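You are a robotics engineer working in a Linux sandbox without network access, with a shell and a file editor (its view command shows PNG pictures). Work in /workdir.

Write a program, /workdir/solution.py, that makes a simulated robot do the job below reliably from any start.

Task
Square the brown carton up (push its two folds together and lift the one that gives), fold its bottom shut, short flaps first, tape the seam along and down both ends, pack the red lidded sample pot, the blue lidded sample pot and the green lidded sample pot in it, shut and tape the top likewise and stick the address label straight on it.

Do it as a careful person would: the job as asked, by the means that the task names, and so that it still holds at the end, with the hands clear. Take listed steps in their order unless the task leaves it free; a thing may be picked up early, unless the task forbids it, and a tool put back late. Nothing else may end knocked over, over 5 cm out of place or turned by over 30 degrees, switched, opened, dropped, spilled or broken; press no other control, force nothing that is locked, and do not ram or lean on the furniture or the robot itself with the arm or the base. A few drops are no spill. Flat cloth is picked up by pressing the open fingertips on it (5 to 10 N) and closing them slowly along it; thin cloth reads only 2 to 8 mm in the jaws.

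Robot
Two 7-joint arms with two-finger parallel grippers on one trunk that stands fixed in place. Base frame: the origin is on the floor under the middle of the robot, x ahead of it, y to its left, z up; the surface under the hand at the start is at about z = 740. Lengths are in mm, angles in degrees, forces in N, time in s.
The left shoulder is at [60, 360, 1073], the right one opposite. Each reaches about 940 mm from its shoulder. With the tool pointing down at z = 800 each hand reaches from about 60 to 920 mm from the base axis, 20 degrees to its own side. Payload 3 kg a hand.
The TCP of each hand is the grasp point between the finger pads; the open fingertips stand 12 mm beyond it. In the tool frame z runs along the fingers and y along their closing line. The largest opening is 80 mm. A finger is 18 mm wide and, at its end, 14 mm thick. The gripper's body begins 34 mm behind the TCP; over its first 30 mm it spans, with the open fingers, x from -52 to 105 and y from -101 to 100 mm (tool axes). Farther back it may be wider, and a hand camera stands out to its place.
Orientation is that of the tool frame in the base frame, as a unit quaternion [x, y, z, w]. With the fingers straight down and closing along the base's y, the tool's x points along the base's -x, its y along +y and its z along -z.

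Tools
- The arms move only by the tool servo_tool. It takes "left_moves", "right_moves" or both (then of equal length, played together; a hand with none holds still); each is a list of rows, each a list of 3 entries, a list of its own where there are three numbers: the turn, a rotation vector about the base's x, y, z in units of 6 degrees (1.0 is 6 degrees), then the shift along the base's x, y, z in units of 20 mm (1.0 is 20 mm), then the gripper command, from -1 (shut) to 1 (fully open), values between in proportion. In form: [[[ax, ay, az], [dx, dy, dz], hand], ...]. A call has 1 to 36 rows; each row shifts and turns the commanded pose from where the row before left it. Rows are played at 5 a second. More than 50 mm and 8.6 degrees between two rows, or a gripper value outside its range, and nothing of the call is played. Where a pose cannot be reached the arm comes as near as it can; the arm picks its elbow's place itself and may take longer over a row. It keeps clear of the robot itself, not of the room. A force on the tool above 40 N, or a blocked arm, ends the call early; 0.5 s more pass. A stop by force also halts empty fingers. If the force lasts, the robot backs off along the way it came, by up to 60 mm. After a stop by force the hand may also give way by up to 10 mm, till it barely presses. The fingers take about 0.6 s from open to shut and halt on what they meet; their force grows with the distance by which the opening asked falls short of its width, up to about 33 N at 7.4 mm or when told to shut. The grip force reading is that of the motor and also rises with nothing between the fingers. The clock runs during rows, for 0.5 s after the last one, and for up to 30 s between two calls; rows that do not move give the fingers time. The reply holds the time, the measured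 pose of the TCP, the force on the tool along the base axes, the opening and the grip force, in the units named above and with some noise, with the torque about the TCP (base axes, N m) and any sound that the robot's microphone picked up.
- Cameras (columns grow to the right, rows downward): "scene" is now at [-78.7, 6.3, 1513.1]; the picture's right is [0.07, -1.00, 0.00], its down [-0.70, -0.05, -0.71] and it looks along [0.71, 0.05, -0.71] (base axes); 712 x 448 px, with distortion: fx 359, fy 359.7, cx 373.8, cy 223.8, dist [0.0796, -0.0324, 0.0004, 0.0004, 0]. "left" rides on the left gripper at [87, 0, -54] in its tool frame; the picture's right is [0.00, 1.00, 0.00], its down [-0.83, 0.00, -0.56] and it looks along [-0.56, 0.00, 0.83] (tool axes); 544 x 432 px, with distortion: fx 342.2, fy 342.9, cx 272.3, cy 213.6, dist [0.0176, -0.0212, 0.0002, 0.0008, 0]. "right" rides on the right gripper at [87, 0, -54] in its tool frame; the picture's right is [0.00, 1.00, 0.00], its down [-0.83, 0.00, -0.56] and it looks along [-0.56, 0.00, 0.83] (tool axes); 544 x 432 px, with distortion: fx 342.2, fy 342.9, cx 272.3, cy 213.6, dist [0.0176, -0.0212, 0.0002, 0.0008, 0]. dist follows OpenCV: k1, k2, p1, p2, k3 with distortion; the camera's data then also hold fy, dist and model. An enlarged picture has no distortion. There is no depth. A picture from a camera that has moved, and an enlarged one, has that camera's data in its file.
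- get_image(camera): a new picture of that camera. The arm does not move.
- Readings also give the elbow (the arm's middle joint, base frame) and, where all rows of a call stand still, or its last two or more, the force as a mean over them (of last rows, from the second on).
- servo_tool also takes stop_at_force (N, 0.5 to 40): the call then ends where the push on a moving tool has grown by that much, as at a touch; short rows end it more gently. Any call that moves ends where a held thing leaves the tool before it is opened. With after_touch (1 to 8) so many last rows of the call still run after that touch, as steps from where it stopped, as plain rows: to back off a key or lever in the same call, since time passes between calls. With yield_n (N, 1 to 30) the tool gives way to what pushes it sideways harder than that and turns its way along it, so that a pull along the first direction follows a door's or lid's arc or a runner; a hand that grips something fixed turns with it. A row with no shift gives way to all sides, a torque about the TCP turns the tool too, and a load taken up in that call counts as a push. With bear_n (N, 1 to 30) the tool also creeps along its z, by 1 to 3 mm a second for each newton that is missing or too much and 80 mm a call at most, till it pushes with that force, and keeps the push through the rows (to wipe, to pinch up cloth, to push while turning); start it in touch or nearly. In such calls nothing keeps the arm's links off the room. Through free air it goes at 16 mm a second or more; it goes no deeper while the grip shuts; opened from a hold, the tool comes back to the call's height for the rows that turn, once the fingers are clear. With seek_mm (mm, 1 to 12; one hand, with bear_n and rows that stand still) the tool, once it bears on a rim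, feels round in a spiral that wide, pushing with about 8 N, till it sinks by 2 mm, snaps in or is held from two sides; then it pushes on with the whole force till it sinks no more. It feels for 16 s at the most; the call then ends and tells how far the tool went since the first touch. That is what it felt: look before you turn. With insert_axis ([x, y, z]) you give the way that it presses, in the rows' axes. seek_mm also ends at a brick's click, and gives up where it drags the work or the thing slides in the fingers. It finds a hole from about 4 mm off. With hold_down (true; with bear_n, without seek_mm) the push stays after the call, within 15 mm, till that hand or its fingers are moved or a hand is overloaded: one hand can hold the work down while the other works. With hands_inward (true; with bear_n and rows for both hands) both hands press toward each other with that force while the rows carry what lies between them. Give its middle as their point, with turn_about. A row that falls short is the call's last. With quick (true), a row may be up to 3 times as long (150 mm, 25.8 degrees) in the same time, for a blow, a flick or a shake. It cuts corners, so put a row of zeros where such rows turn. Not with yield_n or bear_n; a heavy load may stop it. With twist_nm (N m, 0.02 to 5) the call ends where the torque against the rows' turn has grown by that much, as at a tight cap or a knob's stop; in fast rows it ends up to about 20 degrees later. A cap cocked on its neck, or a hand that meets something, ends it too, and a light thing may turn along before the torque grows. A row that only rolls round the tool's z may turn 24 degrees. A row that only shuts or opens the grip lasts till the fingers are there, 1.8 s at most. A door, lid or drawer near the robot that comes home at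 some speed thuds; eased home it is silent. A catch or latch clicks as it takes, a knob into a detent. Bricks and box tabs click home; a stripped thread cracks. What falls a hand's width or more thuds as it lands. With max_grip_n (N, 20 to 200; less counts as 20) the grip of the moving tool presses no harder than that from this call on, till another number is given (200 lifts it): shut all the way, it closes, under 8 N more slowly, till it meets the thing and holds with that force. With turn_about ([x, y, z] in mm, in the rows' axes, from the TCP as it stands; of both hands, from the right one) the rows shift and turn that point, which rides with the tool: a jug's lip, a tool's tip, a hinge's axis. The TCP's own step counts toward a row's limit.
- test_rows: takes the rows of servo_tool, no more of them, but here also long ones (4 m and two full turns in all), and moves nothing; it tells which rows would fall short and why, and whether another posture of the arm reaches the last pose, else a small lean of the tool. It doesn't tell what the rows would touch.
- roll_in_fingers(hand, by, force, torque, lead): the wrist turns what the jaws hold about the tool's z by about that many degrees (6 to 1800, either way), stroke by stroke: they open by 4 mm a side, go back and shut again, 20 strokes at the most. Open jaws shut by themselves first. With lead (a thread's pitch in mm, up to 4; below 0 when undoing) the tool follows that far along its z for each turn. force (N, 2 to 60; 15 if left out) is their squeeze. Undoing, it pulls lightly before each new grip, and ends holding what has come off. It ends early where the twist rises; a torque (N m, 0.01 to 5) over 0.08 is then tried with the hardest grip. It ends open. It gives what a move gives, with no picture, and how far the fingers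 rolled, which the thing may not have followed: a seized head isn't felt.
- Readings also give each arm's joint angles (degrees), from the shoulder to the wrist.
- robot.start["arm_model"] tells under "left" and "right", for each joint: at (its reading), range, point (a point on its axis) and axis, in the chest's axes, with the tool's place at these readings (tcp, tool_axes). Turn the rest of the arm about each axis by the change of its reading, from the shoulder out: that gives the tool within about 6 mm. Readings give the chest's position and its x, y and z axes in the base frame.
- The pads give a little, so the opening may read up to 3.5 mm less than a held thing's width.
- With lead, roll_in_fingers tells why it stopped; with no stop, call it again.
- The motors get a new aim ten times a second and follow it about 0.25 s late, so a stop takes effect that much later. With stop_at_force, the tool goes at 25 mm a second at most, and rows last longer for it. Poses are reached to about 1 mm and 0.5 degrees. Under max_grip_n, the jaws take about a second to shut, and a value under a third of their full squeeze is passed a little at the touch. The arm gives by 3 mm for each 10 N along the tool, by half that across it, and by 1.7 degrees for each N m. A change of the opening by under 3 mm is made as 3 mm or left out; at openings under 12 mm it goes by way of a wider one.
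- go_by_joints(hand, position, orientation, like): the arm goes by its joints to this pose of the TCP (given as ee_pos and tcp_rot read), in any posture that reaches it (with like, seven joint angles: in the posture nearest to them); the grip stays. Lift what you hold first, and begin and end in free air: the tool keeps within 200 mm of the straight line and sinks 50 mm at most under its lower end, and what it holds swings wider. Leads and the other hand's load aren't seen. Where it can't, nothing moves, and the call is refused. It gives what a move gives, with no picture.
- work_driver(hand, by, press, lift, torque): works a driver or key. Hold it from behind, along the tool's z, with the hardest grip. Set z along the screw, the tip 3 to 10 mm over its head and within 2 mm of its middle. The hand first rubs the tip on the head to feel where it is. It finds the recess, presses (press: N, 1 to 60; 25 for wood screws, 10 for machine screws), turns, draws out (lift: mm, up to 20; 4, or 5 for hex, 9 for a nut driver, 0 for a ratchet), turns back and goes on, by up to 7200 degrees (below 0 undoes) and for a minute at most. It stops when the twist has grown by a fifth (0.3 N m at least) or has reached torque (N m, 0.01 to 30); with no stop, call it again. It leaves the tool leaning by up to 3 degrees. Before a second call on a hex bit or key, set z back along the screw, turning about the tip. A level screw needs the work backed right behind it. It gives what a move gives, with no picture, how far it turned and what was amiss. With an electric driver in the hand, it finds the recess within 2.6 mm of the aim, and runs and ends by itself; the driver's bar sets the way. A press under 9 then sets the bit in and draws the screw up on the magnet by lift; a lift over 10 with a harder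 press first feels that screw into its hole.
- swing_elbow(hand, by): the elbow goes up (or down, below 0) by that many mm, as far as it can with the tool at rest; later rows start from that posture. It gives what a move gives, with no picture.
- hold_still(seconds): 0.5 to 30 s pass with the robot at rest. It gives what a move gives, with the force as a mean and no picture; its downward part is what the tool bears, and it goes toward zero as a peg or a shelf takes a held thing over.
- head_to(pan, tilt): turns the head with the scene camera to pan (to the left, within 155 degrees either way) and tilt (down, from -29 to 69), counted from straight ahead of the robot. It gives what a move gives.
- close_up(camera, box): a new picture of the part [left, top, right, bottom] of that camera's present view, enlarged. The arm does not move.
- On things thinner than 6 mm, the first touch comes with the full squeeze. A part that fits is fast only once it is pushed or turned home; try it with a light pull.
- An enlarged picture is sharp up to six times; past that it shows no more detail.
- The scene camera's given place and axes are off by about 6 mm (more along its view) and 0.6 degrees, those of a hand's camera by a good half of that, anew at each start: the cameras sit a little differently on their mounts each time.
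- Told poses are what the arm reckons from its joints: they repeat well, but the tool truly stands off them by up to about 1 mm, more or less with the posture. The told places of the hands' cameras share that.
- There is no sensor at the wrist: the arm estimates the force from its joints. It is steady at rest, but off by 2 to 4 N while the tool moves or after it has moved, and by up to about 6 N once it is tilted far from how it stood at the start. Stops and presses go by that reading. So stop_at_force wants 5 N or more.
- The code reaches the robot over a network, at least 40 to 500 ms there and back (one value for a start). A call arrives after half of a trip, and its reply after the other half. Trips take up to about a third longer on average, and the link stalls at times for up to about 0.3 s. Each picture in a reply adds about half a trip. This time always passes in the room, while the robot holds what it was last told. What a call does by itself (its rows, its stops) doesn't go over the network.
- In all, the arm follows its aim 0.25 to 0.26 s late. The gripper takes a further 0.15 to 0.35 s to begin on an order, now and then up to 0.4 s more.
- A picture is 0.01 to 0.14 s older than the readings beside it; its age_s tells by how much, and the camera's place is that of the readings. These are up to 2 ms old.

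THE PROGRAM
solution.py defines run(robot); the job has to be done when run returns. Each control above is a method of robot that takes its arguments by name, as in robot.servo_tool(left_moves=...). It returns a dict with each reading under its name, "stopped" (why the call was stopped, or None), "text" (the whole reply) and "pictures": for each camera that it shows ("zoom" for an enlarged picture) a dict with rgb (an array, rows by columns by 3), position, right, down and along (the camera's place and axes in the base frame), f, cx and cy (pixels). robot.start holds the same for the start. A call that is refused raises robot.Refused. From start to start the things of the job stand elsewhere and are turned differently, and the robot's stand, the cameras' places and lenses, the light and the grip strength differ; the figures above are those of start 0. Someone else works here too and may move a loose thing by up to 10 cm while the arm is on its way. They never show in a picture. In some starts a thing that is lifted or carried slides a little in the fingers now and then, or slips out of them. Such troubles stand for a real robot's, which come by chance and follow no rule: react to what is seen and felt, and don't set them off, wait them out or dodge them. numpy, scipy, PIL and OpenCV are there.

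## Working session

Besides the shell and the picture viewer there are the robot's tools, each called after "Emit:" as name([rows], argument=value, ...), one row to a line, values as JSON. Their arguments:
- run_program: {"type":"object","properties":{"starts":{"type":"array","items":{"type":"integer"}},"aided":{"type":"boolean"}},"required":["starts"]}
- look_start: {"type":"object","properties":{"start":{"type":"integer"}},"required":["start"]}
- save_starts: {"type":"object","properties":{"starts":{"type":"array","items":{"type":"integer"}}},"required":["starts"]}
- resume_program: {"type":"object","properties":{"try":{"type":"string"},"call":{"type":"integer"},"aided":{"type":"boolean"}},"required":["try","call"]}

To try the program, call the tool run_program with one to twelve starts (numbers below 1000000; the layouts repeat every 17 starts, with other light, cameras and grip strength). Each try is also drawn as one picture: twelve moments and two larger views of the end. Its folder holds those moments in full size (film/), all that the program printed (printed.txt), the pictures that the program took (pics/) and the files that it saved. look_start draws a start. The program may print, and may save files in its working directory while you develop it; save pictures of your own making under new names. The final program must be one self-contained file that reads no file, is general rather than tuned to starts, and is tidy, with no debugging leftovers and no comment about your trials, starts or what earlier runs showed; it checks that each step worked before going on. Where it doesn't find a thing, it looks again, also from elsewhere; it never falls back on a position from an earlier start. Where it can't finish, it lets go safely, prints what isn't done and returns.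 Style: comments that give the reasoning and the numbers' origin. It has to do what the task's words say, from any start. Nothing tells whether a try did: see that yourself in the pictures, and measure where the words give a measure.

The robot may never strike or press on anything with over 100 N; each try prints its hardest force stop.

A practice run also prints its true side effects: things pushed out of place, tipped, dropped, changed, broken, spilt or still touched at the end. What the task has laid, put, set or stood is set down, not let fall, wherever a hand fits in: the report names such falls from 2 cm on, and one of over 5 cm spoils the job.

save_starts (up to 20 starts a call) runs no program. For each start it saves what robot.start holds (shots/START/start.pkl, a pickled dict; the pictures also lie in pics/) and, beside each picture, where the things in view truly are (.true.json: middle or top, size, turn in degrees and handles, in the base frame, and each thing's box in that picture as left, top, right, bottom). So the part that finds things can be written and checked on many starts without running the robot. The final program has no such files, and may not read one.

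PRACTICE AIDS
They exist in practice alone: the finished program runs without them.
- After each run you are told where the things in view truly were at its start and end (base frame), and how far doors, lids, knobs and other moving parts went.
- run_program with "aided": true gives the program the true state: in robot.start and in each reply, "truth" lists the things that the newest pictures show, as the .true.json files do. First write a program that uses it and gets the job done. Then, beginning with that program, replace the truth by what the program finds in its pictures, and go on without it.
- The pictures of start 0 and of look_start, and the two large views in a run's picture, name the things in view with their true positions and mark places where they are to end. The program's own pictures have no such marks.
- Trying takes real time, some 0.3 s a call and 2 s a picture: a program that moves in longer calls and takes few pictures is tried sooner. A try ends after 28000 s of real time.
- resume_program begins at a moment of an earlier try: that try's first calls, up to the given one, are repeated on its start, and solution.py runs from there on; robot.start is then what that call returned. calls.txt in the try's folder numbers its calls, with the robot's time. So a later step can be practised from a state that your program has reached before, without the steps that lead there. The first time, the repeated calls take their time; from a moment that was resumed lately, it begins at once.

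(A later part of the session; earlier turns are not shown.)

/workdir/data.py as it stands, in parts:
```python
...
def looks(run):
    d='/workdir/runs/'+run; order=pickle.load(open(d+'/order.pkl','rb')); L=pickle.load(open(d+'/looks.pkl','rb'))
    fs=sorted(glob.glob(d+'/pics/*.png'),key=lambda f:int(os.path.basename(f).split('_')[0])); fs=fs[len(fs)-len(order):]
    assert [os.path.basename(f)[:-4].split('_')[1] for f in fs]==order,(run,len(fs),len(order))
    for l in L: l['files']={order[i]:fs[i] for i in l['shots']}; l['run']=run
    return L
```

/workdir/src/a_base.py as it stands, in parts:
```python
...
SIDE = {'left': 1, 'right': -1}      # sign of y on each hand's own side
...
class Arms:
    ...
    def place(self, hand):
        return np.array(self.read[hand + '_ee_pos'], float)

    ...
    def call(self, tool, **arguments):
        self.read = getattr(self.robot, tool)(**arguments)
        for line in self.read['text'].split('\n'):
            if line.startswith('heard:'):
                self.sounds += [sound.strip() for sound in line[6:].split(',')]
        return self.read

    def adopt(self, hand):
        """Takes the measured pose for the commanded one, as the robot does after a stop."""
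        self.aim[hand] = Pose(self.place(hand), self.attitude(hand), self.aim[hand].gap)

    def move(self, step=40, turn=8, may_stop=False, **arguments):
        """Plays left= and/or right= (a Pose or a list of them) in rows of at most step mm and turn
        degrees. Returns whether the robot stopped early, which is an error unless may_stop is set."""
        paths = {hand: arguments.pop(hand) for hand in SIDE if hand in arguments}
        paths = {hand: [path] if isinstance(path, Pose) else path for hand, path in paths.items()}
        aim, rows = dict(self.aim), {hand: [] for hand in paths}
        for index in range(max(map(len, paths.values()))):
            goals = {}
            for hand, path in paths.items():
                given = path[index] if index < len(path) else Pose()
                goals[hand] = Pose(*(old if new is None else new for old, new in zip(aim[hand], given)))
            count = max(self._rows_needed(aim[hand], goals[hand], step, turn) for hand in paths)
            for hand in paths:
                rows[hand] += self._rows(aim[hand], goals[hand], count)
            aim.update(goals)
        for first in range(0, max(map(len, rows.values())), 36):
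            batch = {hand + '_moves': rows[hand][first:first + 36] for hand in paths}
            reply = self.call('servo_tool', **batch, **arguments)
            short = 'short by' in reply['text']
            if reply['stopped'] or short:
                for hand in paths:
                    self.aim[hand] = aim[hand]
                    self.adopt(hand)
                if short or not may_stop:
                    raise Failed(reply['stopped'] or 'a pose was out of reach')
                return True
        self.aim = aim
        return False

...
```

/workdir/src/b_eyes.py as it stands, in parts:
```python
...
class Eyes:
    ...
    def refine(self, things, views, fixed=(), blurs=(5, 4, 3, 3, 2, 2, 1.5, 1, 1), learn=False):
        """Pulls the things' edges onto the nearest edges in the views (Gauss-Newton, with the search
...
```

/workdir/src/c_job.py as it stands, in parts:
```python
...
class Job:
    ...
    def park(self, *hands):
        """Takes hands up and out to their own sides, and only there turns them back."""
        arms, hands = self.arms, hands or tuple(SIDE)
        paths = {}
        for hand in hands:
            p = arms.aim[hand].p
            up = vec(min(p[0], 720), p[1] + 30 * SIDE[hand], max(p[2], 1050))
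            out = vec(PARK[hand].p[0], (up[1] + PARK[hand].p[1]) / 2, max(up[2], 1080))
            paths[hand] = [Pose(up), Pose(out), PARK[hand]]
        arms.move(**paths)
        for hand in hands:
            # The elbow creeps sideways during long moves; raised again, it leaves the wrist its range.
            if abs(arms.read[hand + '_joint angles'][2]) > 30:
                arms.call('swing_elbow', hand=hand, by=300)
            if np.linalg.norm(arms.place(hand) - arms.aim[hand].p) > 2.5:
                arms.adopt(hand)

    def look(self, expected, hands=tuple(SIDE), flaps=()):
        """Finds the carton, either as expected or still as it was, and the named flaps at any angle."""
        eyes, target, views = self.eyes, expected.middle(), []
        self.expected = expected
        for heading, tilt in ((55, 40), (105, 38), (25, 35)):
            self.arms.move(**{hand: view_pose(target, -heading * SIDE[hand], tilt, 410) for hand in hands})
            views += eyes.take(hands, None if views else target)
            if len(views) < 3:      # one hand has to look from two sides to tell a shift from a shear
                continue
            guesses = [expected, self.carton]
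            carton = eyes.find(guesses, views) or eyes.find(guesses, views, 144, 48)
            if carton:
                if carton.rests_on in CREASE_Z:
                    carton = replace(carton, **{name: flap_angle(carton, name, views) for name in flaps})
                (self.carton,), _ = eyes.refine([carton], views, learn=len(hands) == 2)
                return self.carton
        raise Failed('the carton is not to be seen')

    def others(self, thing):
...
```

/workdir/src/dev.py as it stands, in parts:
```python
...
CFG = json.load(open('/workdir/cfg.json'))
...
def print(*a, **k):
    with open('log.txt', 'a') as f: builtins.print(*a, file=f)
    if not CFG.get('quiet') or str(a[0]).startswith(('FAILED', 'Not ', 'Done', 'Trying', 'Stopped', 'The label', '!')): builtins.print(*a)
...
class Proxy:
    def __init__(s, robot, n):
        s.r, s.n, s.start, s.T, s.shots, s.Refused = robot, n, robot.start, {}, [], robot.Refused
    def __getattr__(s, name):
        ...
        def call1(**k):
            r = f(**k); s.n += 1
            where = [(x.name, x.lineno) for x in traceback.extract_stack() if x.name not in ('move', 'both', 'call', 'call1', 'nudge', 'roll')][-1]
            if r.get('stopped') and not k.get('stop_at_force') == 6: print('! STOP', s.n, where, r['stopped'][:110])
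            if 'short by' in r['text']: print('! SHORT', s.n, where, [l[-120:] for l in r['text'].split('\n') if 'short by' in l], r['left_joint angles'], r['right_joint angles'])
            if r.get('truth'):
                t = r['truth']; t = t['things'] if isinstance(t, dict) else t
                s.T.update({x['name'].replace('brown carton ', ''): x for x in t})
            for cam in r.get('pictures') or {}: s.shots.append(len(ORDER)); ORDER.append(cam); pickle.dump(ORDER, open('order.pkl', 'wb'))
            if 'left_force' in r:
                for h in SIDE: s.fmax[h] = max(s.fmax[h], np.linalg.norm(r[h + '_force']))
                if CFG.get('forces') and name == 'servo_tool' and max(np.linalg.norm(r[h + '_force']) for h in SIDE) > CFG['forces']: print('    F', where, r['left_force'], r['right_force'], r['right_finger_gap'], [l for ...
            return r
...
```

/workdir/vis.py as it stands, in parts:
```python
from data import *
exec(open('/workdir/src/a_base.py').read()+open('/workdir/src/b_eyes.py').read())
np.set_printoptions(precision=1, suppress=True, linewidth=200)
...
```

```bash
cd /workdir; ./lg 061_start7 7 40 330; grep -n "swing" runs/061_start7/calls.txt | head; grep -n "swing" runs/061_start1/calls.txt | head
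```

```text
7 open the top flaps [call 176 t390]
 look splay bottom [603.4 56.2 -9.9 92.6 -51.4 -54.3 -63.8 -63. ] err [-0.1 0.5 -0.3 0.5 2.6 0.6 -0.4 0.3] q 0.53
 fmax 10 10 
8 pack the pots [call 191 t428]
 find approach red pot [ 592.6 -165.1 0. ] err [0.6 1.9 0. ] q 0.66 best 1.12
 still red pot [ 592.1 -165. 0. ] err [0.1 2. 0. ] q 0.72 d 0.5
! SHORT 202 ('pack_pot', 1406) ['oached as far as the arm can: row 4 (row 4: joint 1 at its end (1 is at the shoulder); short by 16.0 mm and 3.0 degrees)'] [-24.8, -9.2, 21.7, 127.1, 3.8, 61.3, -5.0] [163.6, -67.7, -93.9, 89.7, -82.3, 108.1, 2.4]
Trying again: a pose was out of reach.
 look attempt bottom [603.3 56.1 -10. 92.5 -51. -54.1 -63.8 -63.1] err [-0.2 0.4 -0.4 0.5 3. 0.8 -0.4 0.2] q 0.54
 find approach red pot [ 592.7 -164.9 0. ] err [-0.3 1.1 0. ] q 0.66 best 1.12
 still red pot [ 592.5 -164.7 0. ] err [-0.5 1.3 0. ] q 0.71 d 0.3
 pot held [array([-6.9, -0.1, 20.7])] 46.8
 find approach blue pot [ 671.6 -173.1 0. ] err [-0.4 1.9 0. ] q 0.66 best 1.03
 still blue pot [ 671.5 -172.8 0. ] err [-0.5 2.2 0. ] q 0.73 d 0.3
 pot held [array([-4.9, 0.4, 22.4])] 46.8
 find approach green pot [ 750.1 -180.6 0. ] err [0.1 1.4 0. ] q 0.60 best 1.11
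 still green pot [ 749.9 -180.7 0. ] err [-0.1 1.3 0. ] q 0.65 d 0.2
 pot held [array([-5.4, 0.4, 22.1])] 46.2
 look pack bottom [603.4 56. -10. 92.7 -51.5 -54.3 -63.9 -63.2] err [-0.1 0.3 -0.4 0.6 2.5 0.5 -0.5 0.1] q 0.53
 find pack red pot [619.9 11.1 0. ] err [-3.1 1.1 0. ] q 0.42 best 1.06
 find pack blue pot [661. 65.1 0. ] err [-1. -0.9 0. ] q 0.64 best 1.02
 find pack green pot [551.3 65.5 0. ] err [0.3 0.5 0. ] q 0.65 best 1.03
 fmax 5 5 
9 fold the short top flaps [call 264 t554]
 look fold_top_ends bottom [601.9 56.1 -10.3 92.7 71.6 67.3 -63.7 -62.9] err [-0.1 0.2 -0.3 -0.2 -0.8 -2.9 -0.4 0.3] q 0.53
 fmax 5 7 
10 shut and tape the top [call 277 t588]
 look shut_in_turn bottom [601.2 56. -9.8 93.2 90. 90. 90. -63.2] err [-0. 1. -0.2 0.8 0. 0. -0.3 0. ] q 0.54
 look hold_seam bottom [602.1 54.9 -9.9 92.6 90. 90. 40.3 90. ] err [ 0.6 -0.1 -0.3 -0.1 0. 0. -0.3 -0.3] q 0.56
 look hold_seam bottom [601.6 55.2 -9.6 92.5 90. 90. 90. 90. ] err [ 0.1 0.2 0. -0.3 0. 0. -0.3 -0.3] q 0.59
 find approach tape gun [ 603.7 -309.4 -6. ] err [ 0.7 0.6 -0. ] q 0.87 best 0.69
 still tape gun [ 605.7 -309.6 -6. ] err [ 2.7 0.4 -0. ] q 0.87 d 2.0
 gun lifted handle [58.6 0.4 -1.6] centre [-35.1 17.4 -1.4] 22.0
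 gun aside handle [58.3 -0.4 -2.1] centre [-35. 17.6 -2.4] 22.0
 gun mid handle [59.1 -0.2 -2.8] centre [-35.3 16.9 -2.2] 22.0
 gun end handle [58.7 -0.3 -2.3] centre [-34.4 16.5 -2.5] 22.0
 look seal bottom [601.1 58. -9.8 93. 90. 90. 90. 90. ] err [-0.4 0.5 -0.4 0.5 0. 0. -0.3 -0.3] q 0.47
 fmax 24 18 ['rip', 'rip', 'rip', 'rip', 'rip', 'rip', 'rip', 'rip', 'rip', 'rip', 'rip', 'snap', 'rip', 'snap']
11 stick the label on [call 353 t758]
 find approach label feeder [697.7 363.6 17.4] err [-0.3 -1.4 -0.6] q 0.78 best 1.13
79:79 172.8 s swing_elbow
111:111 241.2 s swing_elbow
146:146 317.9 s swing_elbow
187:187 425.2 s swing_elbow
193:193 435.9 s swing_elbow
209:209 467.9 s swing_elbow
215:215 479.0 s swing_elbow
273:273 585.2 s swing_elbow
308:308 661.3 s swing_elbow
343:343 738.2 s swing_elbow
78:78 160.2 s swing_elbow
144:144 291.6 s swing_elbow
185:185 391.8 s swing_elbow
248:248 504.4 s swing_elbow
283:283 579.3 s swing_elbow
318:318 651.4 s swing_elbow
330:330 676.2 s swing_elbow
350:350 720.4 s swing_elbow
362:362 743.7 s swing_elbow
366:366 755.0 s swing_elbow
```

```bash
cd /workdir; sed -n 170,220p runs/061_start7/calls.txt | tr '\n' ';'; echo; python3 - <<'P'
import pickle,numpy as np
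for r in ('061_start7','061_start1'):
    L=pickle.load(open(f'/workdir/runs/{r}/looks.pkl','rb'))
    print(r)
    for l in L:
        d=l['read']
        print(l['n'],l['stage'][:14],l['kind'][:10],np.round(d['left_joint angles']).astype(int),np.round(d['right_joint angles']).astype(int), np.round(d['left_elbow']).astype(int), np.round(d['right_elbow']).astype(int))
P
python3 - <<'P'
import pickle
s=pickle.load(open('/workdir/shots/0/start.pkl','rb'))
for h in ('left','right'):
    m=s['arm_model'][h]
    js=m['joints'] if 'joints' in m else m
    print(h,m)
P
```

```text
170 380.0 s servo_tool;171 382.3 s servo_tool;172 384.3 s servo_tool;173 389.6 s servo_tool;174 389.8 s get_image;175 390.1 s get_image;176 390.4 s close_up;177 397.8 s servo_tool;178 399.2 s servo_tool;179 404.4 s servo_tool;180 407.4 s servo_tool;181 410.2 s servo_tool;182 411.9 s servo_tool;183 414.8 s servo_tool;184 416.1 s servo_tool;185 419.2 s servo_tool;186 424.2 s servo_tool;187 425.2 s swing_elbow;188 427.6 s servo_tool;189 427.8 s get_image;190 428.1 s get_image;191 428.4 s close_up;192 434.1 s servo_tool;193 435.9 s swing_elbow;194 439.0 s servo_tool;195 440.6 s servo_tool;196 440.8 s get_image;197 442.7 s servo_tool;198 442.9 s get_image;199 445.4 s servo_tool;200 447.1 s servo_tool;201 449.8 s servo_tool;202 451.6 s servo_tool;203 452.5 s servo_tool;204 455.0 s servo_tool;205 457.7 s servo_tool;206 459.0 s servo_tool;207 461.3 s servo_tool;208 465.6 s servo_tool;209 467.9 s swing_elbow;210 470.9 s servo_tool;211 471.1 s get_image;212 471.4 s get_image;213 471.7 s close_up;214 477.4 s servo_tool;215 479.0 s swing_elbow;216 482.1 s servo_tool;217 483.3 s servo_tool;218 483.5 s get_image;219 485.4 s servo_tool;220 485.5 s get_image;
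061_start7
6 find the thing survey [ -2  -8   0 127   0  61  -2] [  3  -8   0 127   0  62   3] [  95  361 1398] [  97 -358 1398]
9 find the thing survey [  7  15   8 113  -3  52  16] [ 16  21  10 104  -4  56  27] [ 216  329 1358] [ 238 -295 1339]
12 find the thing survey [  3   0  13 128  10  42 -41] [ 10   7  18 120   4  42 -26] [ 138  337 1389] [ 169 -316 1378]
15 find the thing survey [  1  26  15  93   2  61 -81] [  7  33  20  83  -4  63 -70] [ 269  334 1322] [ 293 -304 1295]
16 find the thing survey [  1  26  15  93   2  61 -81] [  7  33  20  83  -4  63 -70] [ 269  334 1322] [ 293 -304 1295]
21 square the car slide_flat [ 23  54 -10  85  12  43  78] [ 56  54 -34  95  40  44 113] [ 344  254 1195] [ 263 -141 1205]
27 square the car look [ 53 -22 -35 149  -8  39 -30] [ 80 -12 -46 139  -6  37 -17] [  64  433 1391] [ 117 -379 1394]
41 square the car look [ 18 -19   5 144  12  45 -40] [ 84 -23 -53 139 -19  45 -11] [  33  361 1398] [ 118 -443 1383]
58 square the car look [-48 -47  61 136  54  71 -68] [ 79 -26 -48 137 -19  50 -12] [ -22  158 1316] [ 104 -460 1381]
68 stand the cart look [-102   35  132  126  -22   67  -16] [107 -35 -62 118 -31  68   0] [  91  506 1363] [ 173 -482 1354]
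77 fold the short look [-100   37  130  126  -25   68  -14] [113 -42 -64 117 -38  72   5] [  97  517 1357] [ 199 -500 1334]
89 turn the seam  look [-116   28  141  127  -13   64  -24] [ 88 -21 -51 119 -14  63 -12] [  67  467 1382] [ 122 -428 1386]
97 shut and tape  look [-118   26  142  126  -10   64  -26] [ 149  -61 -114  108  -20   17  -56] [  65  456 1385] [ 351 -446 1195]
99 shut and tape  look [-116  -17  119   89   26   86 -105] [ 149  -61 -114  108  -20   17  -56] [ 183  277 1364] [ 351 -446 1195]
107 shut and tape  look [-109  -11  137  140  -35    5   56] [ 93 -22 -55 117 -16  63 -11] [ 152  263 1371] [ 131 -429 1384]
109 shut and tape  look [-109  -11  137  139  -35    5   56] [ 150  -33 -108   79  -21   85  -67] [ 152  263 1371] [ 268 -390 1323]
113 shut and tape  approach [-111  -11  139  139  -37    5   58] [ 32  24 -29 115  16  44  -1] [ 154  265 1371] [ 247 -291 1331]
115 shut and tape  approach [-111  -11  139  139  -37    5   58] [ 27  35 -23 114  23  35  -5] [ 154  265 1371] [ 290 -278 1290]
120 shut and tape  gun lifted [-111  -11  139  139  -37    5   58] [ 31  20 -28 114  12  49   2] [ 154  266 1371] [ 232 -303 1345]
123 shut and tape  gun aside [-111  -11  139  139  -37    5   58] [ 13  37  -9  81 101  82  72] [ 154  265 1371] [ 311 -316 1277]
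132 shut and tape  gun mid [-111  -11  139  139  -37    5   58] [ 24  30  -5  95 108  69  64] [ 154  265 1371] [ 271 -271 1306]
143 shut and tape  gun end [-56  72  79 118 -37  42 -63] [ 28   0   4 129 117  60  44] [ 298  567 1158] [ 127 -317 1390]
156 shut and tape  look [-112   28  137  126  -14   65  -23] [ 35 -12  -5 118   5  62 -27] [  76  471 1380] [  77 -356 1399]
166 turn the carto look [-99  26 123 122 -17  62 -23] [ 30  -6  -2 115   7  60 -30] [ 113  469 1376] [ 106 -337 1396]
176 turn the carto look [-34 -28  46 134  34  61 -60] [ 32 -11  -2 128   6  52 -28] [  10  255 1378] [  78 -352 1399]
191 open the top f look [-10 -21  26 135  21  56 -50] [ 144   24 -119  126   32   58  -46] [  21  316 1394] [  30 -249 1379]
196 pack the pots approach [-25  -9  22 127   4  61  -5] [ 151  -34 -119  113  -51   71  -34] [  96  343 1397] [ 280 -401 1311]
198 pack the pots approach [-25  -9  22 127   4  61  -5] [ 153  -49 -122  112  -64   70  -26] [  96  343 1397] [ 328 -420 1249]
213 pack the pots look [ -5 -21  22 136  19  55 -49] [ 78 -16 -45 128  -8  51 -17] [  23  326 1396] [ 111 -403 1393]
218 pack the pots approach [-19  -9  16 127   3  62  -4] [ 38  19 -14 116 -16  55 -55] [  96  348 1397] [ 213 -266 1346]
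220 pack the pots approach [-19  -9  16 127   3  62  -4] [ 36  29 -13 117 -17  45 -52] [  96  348 1397] [ 251 -242 1310]
225 pack the pots pot held [-19  -9  16 127   3  62  -4] [ 52  36 -15  83 -19  74 -12] [  96  348 1397] [ 228 -176 1284]
232 pack the pots approach [-19  -9  16 127   3  62  -4] [ 31  29 -12 101 -11  57 -64] [  96  348 1397] [ 259 -260 1312]
234 pack the pots approach [-19  -9  16 127   3  62  -4] [ 30  38 -11 102 -11  48 -62] [  96  348 1397] [ 291 -246 1274]
239 pack the pots pot held [-19  -9  16 127   3  62  -4] [ 47  28  -9  98 -26  42 -53] [  96  348 1397] [ 221 -208 1313]
246 pack the pots approach [-19  -9  16 127   3  62  -4] [ 27  42 -12  79 -11  66 -67] [  96  348 1397] [ 309 -250 1253]
248 pack the pots approach [-19  -9  16 127   3  62  -4] [ 26  50 -11  79 -11  58 -64] [  96  348 1397] [ 331 -243 1213]
253 pack the pots pot held [-19  -9  16 127   3  62  -4] [ 40  40  -5  72  13  92 -22] [  96  348 1397] [ 270 -197 1263]
262 pack the pots look [ -3 -21  20 136  18  55 -48] [ 42 -12 -11 129   4  51 -26] [  23  330 1396] [  83 -360 1399]
264 pack the pots pack [ -3 -21  20 136  18  55 -48] [ 42 -12 -11 129   4  51 -26] [  23  330 1396] [  83 -360 1399]
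277 fold the short look [ 17 -19   1 136  10  53 -43] [ 144   24 -120  127   33   58  -47] [  35  366 1399] [  30 -250 1379]
285 shut and tape  look [   2   27   15  120   63   50 -134] [106 -34 -67 128 -33  57   1] [ 274  331 1318] [ 173 -482 1354]
287 shut and tape  look [   2   27   15  120   63   50 -134] [140 -47 -94  92 -37  79 -58] [ 274  331 1318] [ 292 -448 1285]
294 shut and tape  look [ -1 -21  18 136  18  54 -48] [ 145  -80 -112  106  -56   18  -37] [  22  334 1396] [ 363 -479 1096]
296 shut and tape  look [ -1   8  13 101  10  72 -96] [ 145  -80 -112  106  -56   18  -37] [ 185  343 1374] [ 363 -479 1096]
304 shut and tape  look [ -5  22  32 131 -93  18 100] [108 -37 -68 127 -36  59   3] [ 246  332 1340] [ 184 -493 1344]
306 shut and tape  look [ -5  22  32 131 -93  18 100] [139 -49 -92  92 -39  80 -56] [ 246  332 1340] [ 296 -455 1278]
310 shut and tape  approach [ -5  22  32 131 -93  18 100] [ 48  30 -46 114  29  48  -9] [ 246  333 1340] [ 245 -246 1317]
312 shut and tape  approach [ -5  22  32 131 -93  18 100] [ 42  40 -38 113  38  40 -14] [ 246  333 1340] [ 284 -230 1272]
317 shut and tape  gun lifted [ -5  22  32 131 -92  18 100] [ 50  27 -49 113  25  52  -6] [ 246  333 1340] [ 230 -254 1331]
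320 shut and tape  gun aside [ -5  22  32 131 -92  18 100] [ 23  40 -22  89 110  86  65] [ 246  332 1340] [ 312 -288 1268]
329 shut and tape  gun mid [ -5  22  32 131 -92  18 100] [ 35  34 -17 100 118  74  57] [ 246  332 1340] [ 271 -241 1292]
340 shut and tape  gun end [-54  81  74 116 -46  42 -64] [ 44   5 -10 133 125  63  34] [ 308  570 1102] [ 147 -296 1381]
353 shut and tape  look [-110   30  133  136  -18   55  -20] [ 53 -12 -21 128   1  52 -24] [  81  481 1376] [  89 -371 1398]
357 stick the labe approach [-146  -38  130   80   29   90    0] [ 34  -9 -30 126  -5  62   7] [ 290  281 1291] [  99 -383 1396]
359 stick the labe approach [-148  -50  130   80   38   83   -4] [ 34  -9 -30 126  -5  62   7] [ 326  266 1237] [  99 -383 1396]
361 stick the labe approach [ -88  -84  112  132  155   23 -155] [ 34  -9 -29 126  -5  62   7] [ 123   40 1078] [  99 -382 1396]
367 stick the labe stick_labe [ -64  -51  100  133  105   18 -140] [  41   36  -11   61   13   87 -120] [  24   95 1261] [ 262 -207 1280]
383 stick the labe look [-26 -26  40 135  30  59 -57] [ 40 -11  -9 128   4  52 -26] [   9  276 1384] [  81 -358 1399]
385 stick the labe stick_labe [-26 -26  40 135  30  59 -57] [ 40 -11  -9 128   4  52 -26] [   9  276 1384] [  81 -358 1399]
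395 push the carto look [-30 -14  43 126  22  56 -53] [ 44  -3 -16 118   7  52 -31] [  73  303 1394] [ 123 -331 1392]
061_start1
6 find the thing survey [  1  -8  -4 127   0  62  -2] [  3  -8   1 127   0  61   3] [  95  364 1398] [  96 -357 1398]
9 find the thing survey [ 14  18   7 107  -3  54  22] [ 12  18   8 108  -3  54  21] [ 231  308 1347] [ 229 -313 1348]
12 find the thing survey [  8   4  14 123   7  42 -33] [  6   3  15 124   8  42 -34] [ 158  325 1383] [ 155 -328 1384]
15 find the thing survey [  5  30  16  86   0  62 -76] [  4  30  17  87   0  62 -76] [ 285  315 1306] [ 283 -320 1308]
16 find the thing survey [  5  30  16  86   0  62 -76] [  4  30  17  87   0  62 -76] [ 285  315 1306] [ 283 -320 1308]
21 square the car slide_flat [ 29  52 -11  88  14  41  98] [ 29  49 -11  94  13  38 106] [ 329  229 1203] [ 321 -231 1221]
27 square the car look [ 52 -17 -27 146  -2  38 -29] [ 49 -13 -20 144   2  37 -28] [  77  400 1397] [  84 -376 1398]
40 square the car look [ 14 -15  14 140  14  44 -36] [ 53 -20 -28 142  -4  44 -27] [  49  343 1399] [  68 -414 1395]
57 square the car look [-110   20  142  136  -10   48  -17] [ 50 -23 -26 141  -4  49 -28] [  92  421 1392] [  51 -426 1393]
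67 stand the cart look [-101   28  133  124  -17   64  -16] [ 62 -20 -32 123  -6  62 -23] [ 101  470 1378] [  78 -418 1394]
76 fold the short look [-100   30  132  124  -19   65  -14] [ 62 -20 -31 123  -6  62 -22] [ 102  477 1375] [  77 -418 1394]
88 turn the seam  look [-108   25  139  124  -12   64  -19] [ 74 -24 -42 123 -12  63 -18] [  88  449 1386] [  93 -443 1387]
96 shut and tape  look [-110   24  140  124  -11   63  -20] [  54   36  -39  104   88   62 -120] [  85  444 1388] [ 241 -200 1293]
98 shut and tape  look [-113  -20  118   86   28   86 -102] [  54   36  -39  104   88   62 -120] [ 184  256 1357] [ 241 -201 1293]
106 shut and tape  look [-105  -16  140  133  -32   12   65] [ 55 -18 -26 123  -3  62 -24] [ 149  232 1360] [  72 -405 1396]
108 shut and tape  look [-105  -16  140  133  -32   12   65] [ 49  14 -37  85  20  84 -95] [ 149  232 1360] [ 192 -285 1362]
111 shut and tape  approach [-104  -16  140  133  -32   12   65] [ 28  24 -30 116  17  45  -6] [ 149  231 1360] [ 251 -304 1332]
113 shut and tape  approach [-104  -16  140  133  -32   12   65] [ 24  35 -24 115  24  35 -11] [ 149  232 1360] [ 295 -294 1290]
118 shut and tape  gun lifted [-104  -16  139  133  -32   12   65] [ 28  20 -31 114  14  49  -4] [ 148  232 1360] [ 235 -313 1345]
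121 shut and tape  gun aside [-104  -16  139  133  -32   12   65] [ 10  39 -10  78  97  90  73] [ 148  231 1360] [ 321 -331 1267]
130 shut and tape  gun mid [-104  -16  139  133  -32   12   64] [ 22  29  -7  96 103  78  64] [ 148  231 1360] [ 273 -286 1309]
141 shut and tape  gun end [-50  69  76 119 -40  32 -52] [ 25  -4  -1 134 107  71  46] [ 316  539 1170] [ 115 -336 1394]
154 shut and tape  look [-106   26  137  124  -14   64  -18] [ 34 -17  -8 123   4  62 -31] [  92  454 1384] [  56 -377 1399]
164 turn the carto look [-30 -16  46 120  22  62 -47] [ 34  -9 -10 119   6  60 -34] [  62  292 1393] [  93 -355 1398]
174 turn the carto look [-14 -20  35 132  23  55 -46] [ 38 -15 -12 132   3  52 -30] [  30  304 1393] [  67 -377 1399]
189 open the top f look [  7 -17  16 133  14  53 -40] [ 51 -16 -24 132  -1  52 -27] [  43  340 1399] [  76 -393 1397]
193 pack the pots approach [ -9  -9   6 127   1  61  -3] [ 43  17 -24 121 -16  52 -60] [  94  356 1398] [ 203 -272 1353]
195 pack the pots approach [ -9  -9   6 127   1  61  -3] [ 42  28 -23 121 -13  40 -59] [  94  356 1398] [ 242 -239 1316]
200 pack the pots pot held [ -9  -9   6 127   1  61  -3] [ 57  31 -23  94 -19  67 -19] [  94  356 1398] [ 211 -189 1306]
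207 pack the pots approach [ -9  -9   6 127   1  61  -3] [ 36  27 -22 106  -7  53 -70] [  94  356 1398] [ 250 -259 1318]
209 pack the pots approach [ -9  -9   6 127   1  61  -3] [ 34  37 -20 106  -6  44 -68] [  94  356 1398] [ 284 -243 1280]
214 pack the pots pot held [ -9  -9   6 127   1  61  -3] [ 50  24 -16 107 -22  34 -62] [  94  356 1398] [ 207 -222 1330]
221 pack the pots approach [ -9  -9   6 127   1  61  -3] [ 29  41 -19  84  -7  62 -72] [  94  356 1398] [ 304 -254 1262]
223 pack the pots approach [ -9  -9   6 127   1  61  -3] [ 29  49 -19  84  -5  54 -71] [  94  356 1398] [ 326 -242 1222]
228 pack the pots pot held [ -9  -9   6 127   1  61  -3] [ 44  36 -14  79  13  92 -32] [  94  356 1398] [ 254 -202 1283]
237 pack the pots look [ 10 -16  13 133  13  53 -40] [ 47 -15 -20 131   1  52 -29] [  45  344 1399] [  74 -386 1398]
239 pack the pots pack [ 10 -16  13 133  13  53 -40] [ 47 -15 -20 131   1  52 -29] [  45  344 1399] [  74 -386 1398]
252 fold the short look [ 32 -16  -8 133   6  52 -34] [ 143   27 -124  130   35   60  -53] [  59  374 1399] [  19 -243 1375]
260 shut and tape  look [  14   28    9  118   72   46 -133] [ 94 -32 -61 130 -28  57  -7] [ 269  295 1315] [ 141 -489 1362]
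262 shut and tape  look [  14   28    9  118   73   46 -133] [133 -41 -96  95 -32  77 -64] [ 269  295 1315] [ 266 -459 1306]
269 shut and tape  look [ 12 -16  11 132  12  53 -39] [ 140  -78 -111  108  -44   24  -52] [  48  347 1399] [ 351 -503 1108]
271 shut and tape  look [ 11  11   6  98  11  72 -93] [ 140  -78 -111  108  -44   24  -52] [ 197  326 1368] [ 351 -503 1108]
279 shut and tape  look [ 16  22  17 126 -79  20 100] [ 96 -34 -62 130 -31  58  -5] [ 239  282 1335] [ 149 -499 1355]
281 shut and tape  look [ 16  23  17 126 -79  20 100] [133 -44 -94  95 -34  78 -63] [ 239  282 1335] [ 271 -466 1298]
285 shut and tape  approach [ 16  23  17 126 -79  20 100] [ 37  28 -39 114  23  47 -10] [ 239  282 1335] [ 254 -281 1323]
287 shut and tape  approach [ 16  23  17 126 -79  20 100] [ 32  38 -32 113  32  38 -15] [ 239  282 1335] [ 296 -268 1279]
292 shut and tape  gun lifted [ 16  22  17 126 -79  20 100] [ 38  24 -41 113  20  51  -8] [ 239  282 1335] [ 239 -289 1337]
295 shut and tape  gun aside [ 16  23  17 126 -79  20 100] [ 14  43 -17  82 103  92  66] [ 239  281 1335] [ 330 -316 1251]
304 shut and tape  gun mid [ 17  23  17 126 -79  19 100] [ 25  34 -11  99 109  80  58] [ 239  281 1335] [ 288 -270 1289]
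315 shut and tape  gun end [-48  78  72 116 -48  33 -55] [ 32   3  -7 136 113  72  37] [ 327  543 1115] [ 148 -316 1385]
328 shut and tape  look [-106   24  134  133  -14   53  -19] [ 44 -15 -18 132   2  52 -29] [  96  449 1385] [  72 -384 1399]
332 stick the labe approach [-140  -35  131   83   26   89   -4] [ 29  -9 -24 126  -4  62   7] [ 275  263 1299] [  98 -378 1397]
334 stick the labe approach [-143  -46  133   82   33   81   -8] [ 29  -9 -24 126  -4  62   7] [ 311  248 1249] [  98 -378 1397]
336 stick the labe approach [ -81  -83  110  137  159   31 -162] [ 29  -9 -24 126  -4  62   7] [  88   35 1082] [  98 -378 1397]
342 stick the labe stick_labe [ -64  -55  103  129   87   16 -114] [  36   30   -8   71   11   83 -123] [  14   83 1239] [ 250 -234 1307]
358 stick the labe look [-21 -22  40 132  26  57 -50] [ 32 -15  -5 132   6  52 -32] [  25  290 1390] [  63 -367 1399]
360 stick the labe stick_labe [-21 -22  40 132  26  57 -50] [ 32 -15  -5 132   6  52 -32] [  25  290 1390] [  63 -367 1399]
370 push the carto look [-22  -9  41 123  17  55 -44] [ 31  -6  -7 122   7  53 -35] [  89  313 1395] [ 107 -344 1396]
left {'at': [17.29, 3.49, 5.14, 121.86, -0.38, 54.67, 22.63], 'range': [[-164.0, 164.0], [-99.0, 99.0], [-164.0, 164.0], [6.0, 174.0], [-164.0, 164.0], [-33.0, 179.0], [-209.0, 119.0]], 'point': [[60.0, 360.0, 0.0], [60.0, 360.0, 0.0], [78.4, 354.3, 315.4], [154.5, 322.8, 310.4], [487.9, 184.4, 155.6], [487.9, 184.4, 155.6], [569.1, 150.5, 48.6]], 'axis': [[0.0, 0.0, -1.0], [0.2972, 0.9548, 0.0], [-0.0582, 0.0181, -0.9981], [0.3813, 0.9244, -0.0055], [-0.7529, 0.314, 0.5784], [0.3849, 0.923, 0.0], [0.0001, 0.0, 1.0]], 'slides': [False, False, False, False, False, False, False], 'tcp': [569.1, 150.5, -51.4], 'tool_axes': [[-1.0, 0.0001, 0.0001], [0.0001, 1.0, 0.0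], [-0.0001, 0.0, -1.0]]}
right {'at': [1.08, 1.19, 0.95, 119.5, -0.01, 59.24, 1.95], 'range': [[-164.0, 164.0], [-99.0, 99.0], [-164.0, 164.0], [6.0, 174.0], [-164.0, 164.0], [-33.0, 179.0], [-209.0, 119.0]], 'point': [[60.0, -360.0, 0.0], [60.0, -360.0, 0.0], [66.6, -359.9, 315.9], [149.0, -357.0, 314.2], [521.1, -343.7, 189.2], [521.1, -343.7, 189.2], [609.2, -340.6, 82.3]], 'axis': [[0.0, 0.0, 1.0], [-0.0188, 0.9998, 0.0], [0.0208, 0.0004, 0.9998], [-0.0355, 0.9994, 0.0003], [0.8594, 0.0307, -0.5104], [-0.0356, 0.9994, 0.0002], [0.0011, 0.0002, -1.0]], 'slides': [False, False, False, False, False, False, False], 'tcp': [609.3, -340.5, -17.7], 'tool_axes': [[-1.0, -0.0016, -0.0011], [-0.0016, 1.0, 0.0002], [0.0011, 0.0002, -1.0]]}
```

```bash
cd /workdir; python3 - <<'P'
import re
p='src/a_base.py'; s=open(p).read()
s=s.replace('''    def move(self, step=40''','''    def unwind(self, hand, limit):
        """Near the shoulder, the arm's first and third joints wind up against each other till one of
        them is at its end. Past the limit they are turned back, which needs free air round the hand."""
        joints, aim = self.read[hand + '_joint angles'], self.aim[hand]
        if max(abs(joints[0]), abs(joints[2])) > limit:
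            self.call('go_by_joints', hand=hand, position=aim.p.tolist(), like=[0, 0, 0, joints[3], 0, 60, joints[6]],
                      orientation=Rotation.from_matrix(aim.R).as_quat().tolist())
        if np.linalg.norm(self.place(hand) - aim.p) > 2.5:
            self.adopt(hand)

    def move(self, step=40''')
open(p,'w').write(s)
p='src/c_job.py'; s=open(p).read()
s=s.replace('''            # The elbow creeps sideways during long moves; raised again, it leaves the wrist its range.
            if abs(arms.read[hand + '_joint angles'][2]) > 30:
                arms.call('swing_elbow', hand=hand, by=300)
            if np.linalg.norm(arms.place(hand) - arms.aim[hand].p) > 2.5:
                arms.adopt(hand)
''','''            arms.unwind(hand, 30)
''')
s=s.replace('''                (self.carton,), _ = eyes.refine([carton], views, learn=len(hands) == 2)
''','''                (self.carton,), _ = eyes.refine([carton], views, learn=len(hands) == 2)
                for hand in hands if len(hands) == 2 else ():
                    self.arms.unwind(hand, 90)
''')
open(p,'w').write(s)
p='src/dev.py'; s=open(p).read()
s=s.replace('''            if r.get('truth'):
''','''            if name == 'go_by_joints': print('   joints', k['hand'], s.last[k['hand'] + '_joint angles'], '->', r[k['hand'] + '_joint angles'], 'off', np.array(r[k['hand'] + '_ee_pos']) - k['position'], '%.1fs' % (r['time'] - s.last['time']), r['text'][:150].replace('\\n', '|') if CFG.get('joints') else '')
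            if 'left_force' in r:
                s.last = r
                for h in SIDE:
                    j = r[h + '_joint angles']
                    if max(abs(j[0]), abs(j[2]), abs(j[4])) > 155 or abs(j[1]) > 93 or j[5] < -25 or not -200 < j[6] < 114: print('   near limit', where, h, j)
            if r.get('truth'):
''')
s=s.replace("s.r, s.n, s.start, s.T, s.shots, s.Refused = robot, n, robot.start, {}, [], robot.Refused","s.r, s.n, s.start, s.T, s.shots, s.Refused = robot, n, robot.start, {}, [], robot.Refused; s.last = robot.start")
open(p,'w').write(s)
P
./mk joints stop=9 from 61:7 8
```

```text
resume 061_start7 call 191
```

Emit:
resume_program(try="061_start7", call=191, aided=true)

```text
start 7: the program ran to its end; ended at 517 s after 52 calls; force stops 0; side effects: none; picture: runs/062_start7/film.png
truly, at the start (base frame, mm): brown carton middle [726.0, 122.0, 742.0], turned -110.0 degrees; red lidded sample pot middle [592.0, -167.0, 770.0], turned -96.0 degrees; brown carton inside top [680.0, 138.0, 813.0], turned -110.0 degrees; blue lidded sample pot middle [672.0, -175.0, 770.0], turned -96.0 degrees; green lidded sample pot middle [751.0, -182.0, 770.0], turned -96.0 degrees; address label middle [698.0, 365.0, 823.0], turned -72.0 degrees; red tape gun middle [698.0, -302.0, 777.0], turned -5.0 degrees; sample board middle [708.0, -263.0, 744.0], turned -96.0 degrees; label feeder middle [729.0, 375.0, 785.0], turned -72.0 degrees; brown carton right wall middle [669.0, -39.0, 744.0], turned to 2.0 degrees (shut 90.0, open 0.0); brown carton left bottom flap middle [654.0, 180.0, 748.0], turned to 0.0 degrees (shut 90.0, open 0.0); brown carton right top flap middle [752.0, -68.0, 744.0], turned to -0.0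 degrees (shut 90.0, open 0.0); label board middle [714.0, 370.0, 744.0], turned -72.0 degrees; brown carton back wall middle [680.0, -10.0, 751.0], turned to 178.0 degrees (shut 90.0, open 0.0); brown carton front bottom flap middle [640.0, 152.0, 742.0], turned to 0.0 degrees (shut 90.0, open 0.0); brown carton back top flap middle [766.0, -40.0, 751.0], turned to 0.0 degrees (shut 90.0, open 0.0)
truly, at the end (base frame, mm): brown carton middle [594.0, -16.0, 797.0], turned 170.0 degrees; red lidded sample pot middle [623.0, 10.0, 768.0], turned -114.0 degrees; brown carton inside top [607.0, 55.0, 748.0], turned 170.0 degrees; blue lidded sample pot middle [662.0, 64.0, 769.0], turned -67.0 degrees; green lidded sample pot middle [550.0, 66.0, 769.0], turned -129.0 degrees; address label middle [698.0, 365.0, 823.0], turned -72.0 degrees; brown carton front top flap middle [589.0, -47.0, 869.0], turned to -63.3 degrees (shut 90.0, open 0.0); brown carton back top flap middle [618.0, 158.0, 869.0], turned to -63.4 degrees (shut 90.0, open 0.0); brown carton right top flap middle [474.0, 76.0, 870.0], turned to -54.8 degrees (shut 90.0, open 0.0); brown carton right wall middle [503.0, 73.0, 797.0], turned to 87.2 degrees (shut 90.0, open 0.0); brown carton back wall middle [613.0, 127.0, 797.0], turned to 92.8 degrees (shut 90.0, open 0.0); brown carton left top flap middle [733.0, 35.0, 870.0], turned to -54.0 degrees (shut 90.0, open 0.0); brown carton right bottom flap middle [539.0, 68.0, 746.0], turned to 89.8 degrees (shut 90.0, open 0.0); brown carton left wall middle [704.0, 39.0, 797.0], turned to 87.2 degrees (shut 90.0, open 0.0); brown carton front bottom flap middle [601.0, 20.0, 742.0], turned to 90.2 degrees (shut 90.0, open 0.0); brown carton back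 bottom flap middle [606.0, 92.0, 742.0], turned to 90.1 degrees (shut 90.0, open 0.0)
truly, parts that move: brown carton right wall turns from 90 (shut) to 0 (open) degrees: 2 at the start, 2 to 135 on the way, 87.2 at the end; brown carton left bottom flap turns from 90 (shut) to 0 (open) degrees: 0 at the start, 0 to 172 on the way, 89.8 at the end; brown carton right top flap turns from 90 (shut) to 0 (open) degrees: -0 at the start, -109.2 to -0 on the way, -54.8 at the end; brown carton back wall turns from 90 (shut) to 0 (open) degrees: 178 at the start, 45 to 178 on the way, 92.8 at the end; brown carton front bottom flap turns from 90 (shut) to 0 (open) degrees: 0 at the start, -0.2 to 90.4 on the way, 90.2 at the end; brown carton back top flap turns from 90 (shut) to 0 (open) degrees: 0 at the start, -123.7 to 5.9 on the way, -63.4 at the end; brown carton left wall turns from 90 (shut) to 0 (open) degrees: 2 at the start, 2 to 135 on the way, 87.2 at the end; brown carton right bottom flap turns from 90 (shut) to 0 (open) degrees: -0 at the start, -0 to 172 on the way, 89.8 at the end
8 pack the pots [call 191 t428]
   joints right [113.5, 20.7, -115.3, 126.0, 20.8, 64.8, -12.5] -> [-8.4, -8.5, 11.5, 126.8, 1.7, 61.4, 2.0] off [ 0.3 -0.3  0.1] 4.8s time: 436.6|left_ee_pos: [559.5, 379.5, 1079.4]|left_tcp_rot: [-0.003, 1.0, -0.001, -0.001]|left_force: [2.7, -0.2, -1.2]|left_wrist_torque: [0.1, 0.4
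   find approach red pot [ 592.2 -165.3 0. ] err [0.2 1.7 0. ] q 0.67 best 1.11
   still red pot [ 591.9 -165.2 0. ] err [-0.1 1.8 0. ] q 0.71 d 0.2
    pot held [array([-6.3, -0.6, 22.5])] 46.8
   find approach blue pot [ 672. -173.1 0. ] err [0. 1.9 0. ] q 0.65 best 1.04
   still blue pot [ 671.5 -172.6 0. ] err [-0.5 2.4 0. ] q 0.71 d 0.8
    pot held [array([-4.8, -0.4, 22.1])] 46.8
   find approach green pot [ 750.3 -180.7 0. ] err [0.3 1.3 0. ] q 0.60 best 1.09
   still green pot [ 749.8 -180.6 0. ] err [-0.2 1.4 0. ] q 0.66 d 0.6
    pot held [array([-6. , -0.2, 21.5])] 46.8
   look pack bottom [603.3 56.1 -10.1 92.7 -51.4 -54. -63.9 -63.1] err [-0.2 0.4 -0.5 0.6 2.6 0.8 -0.5 0.2] q 0.52
   find pack red pot [620.8 9.9 0. ] err [-2.2 -0.1 0. ] q 0.45 best 1.08
   find pack blue pot [660.9 63.9 0. ] err [-1.1 -0.1 0. ] q 0.67 best 1.01
   find pack green pot [549.8 66.4 0. ] err [-0.2 0.4 0. ] q 0.62 best 1.07
   fmax 5 5
```

```bash
cd /workdir; ./mk quiet
```

```text
(no output)
```

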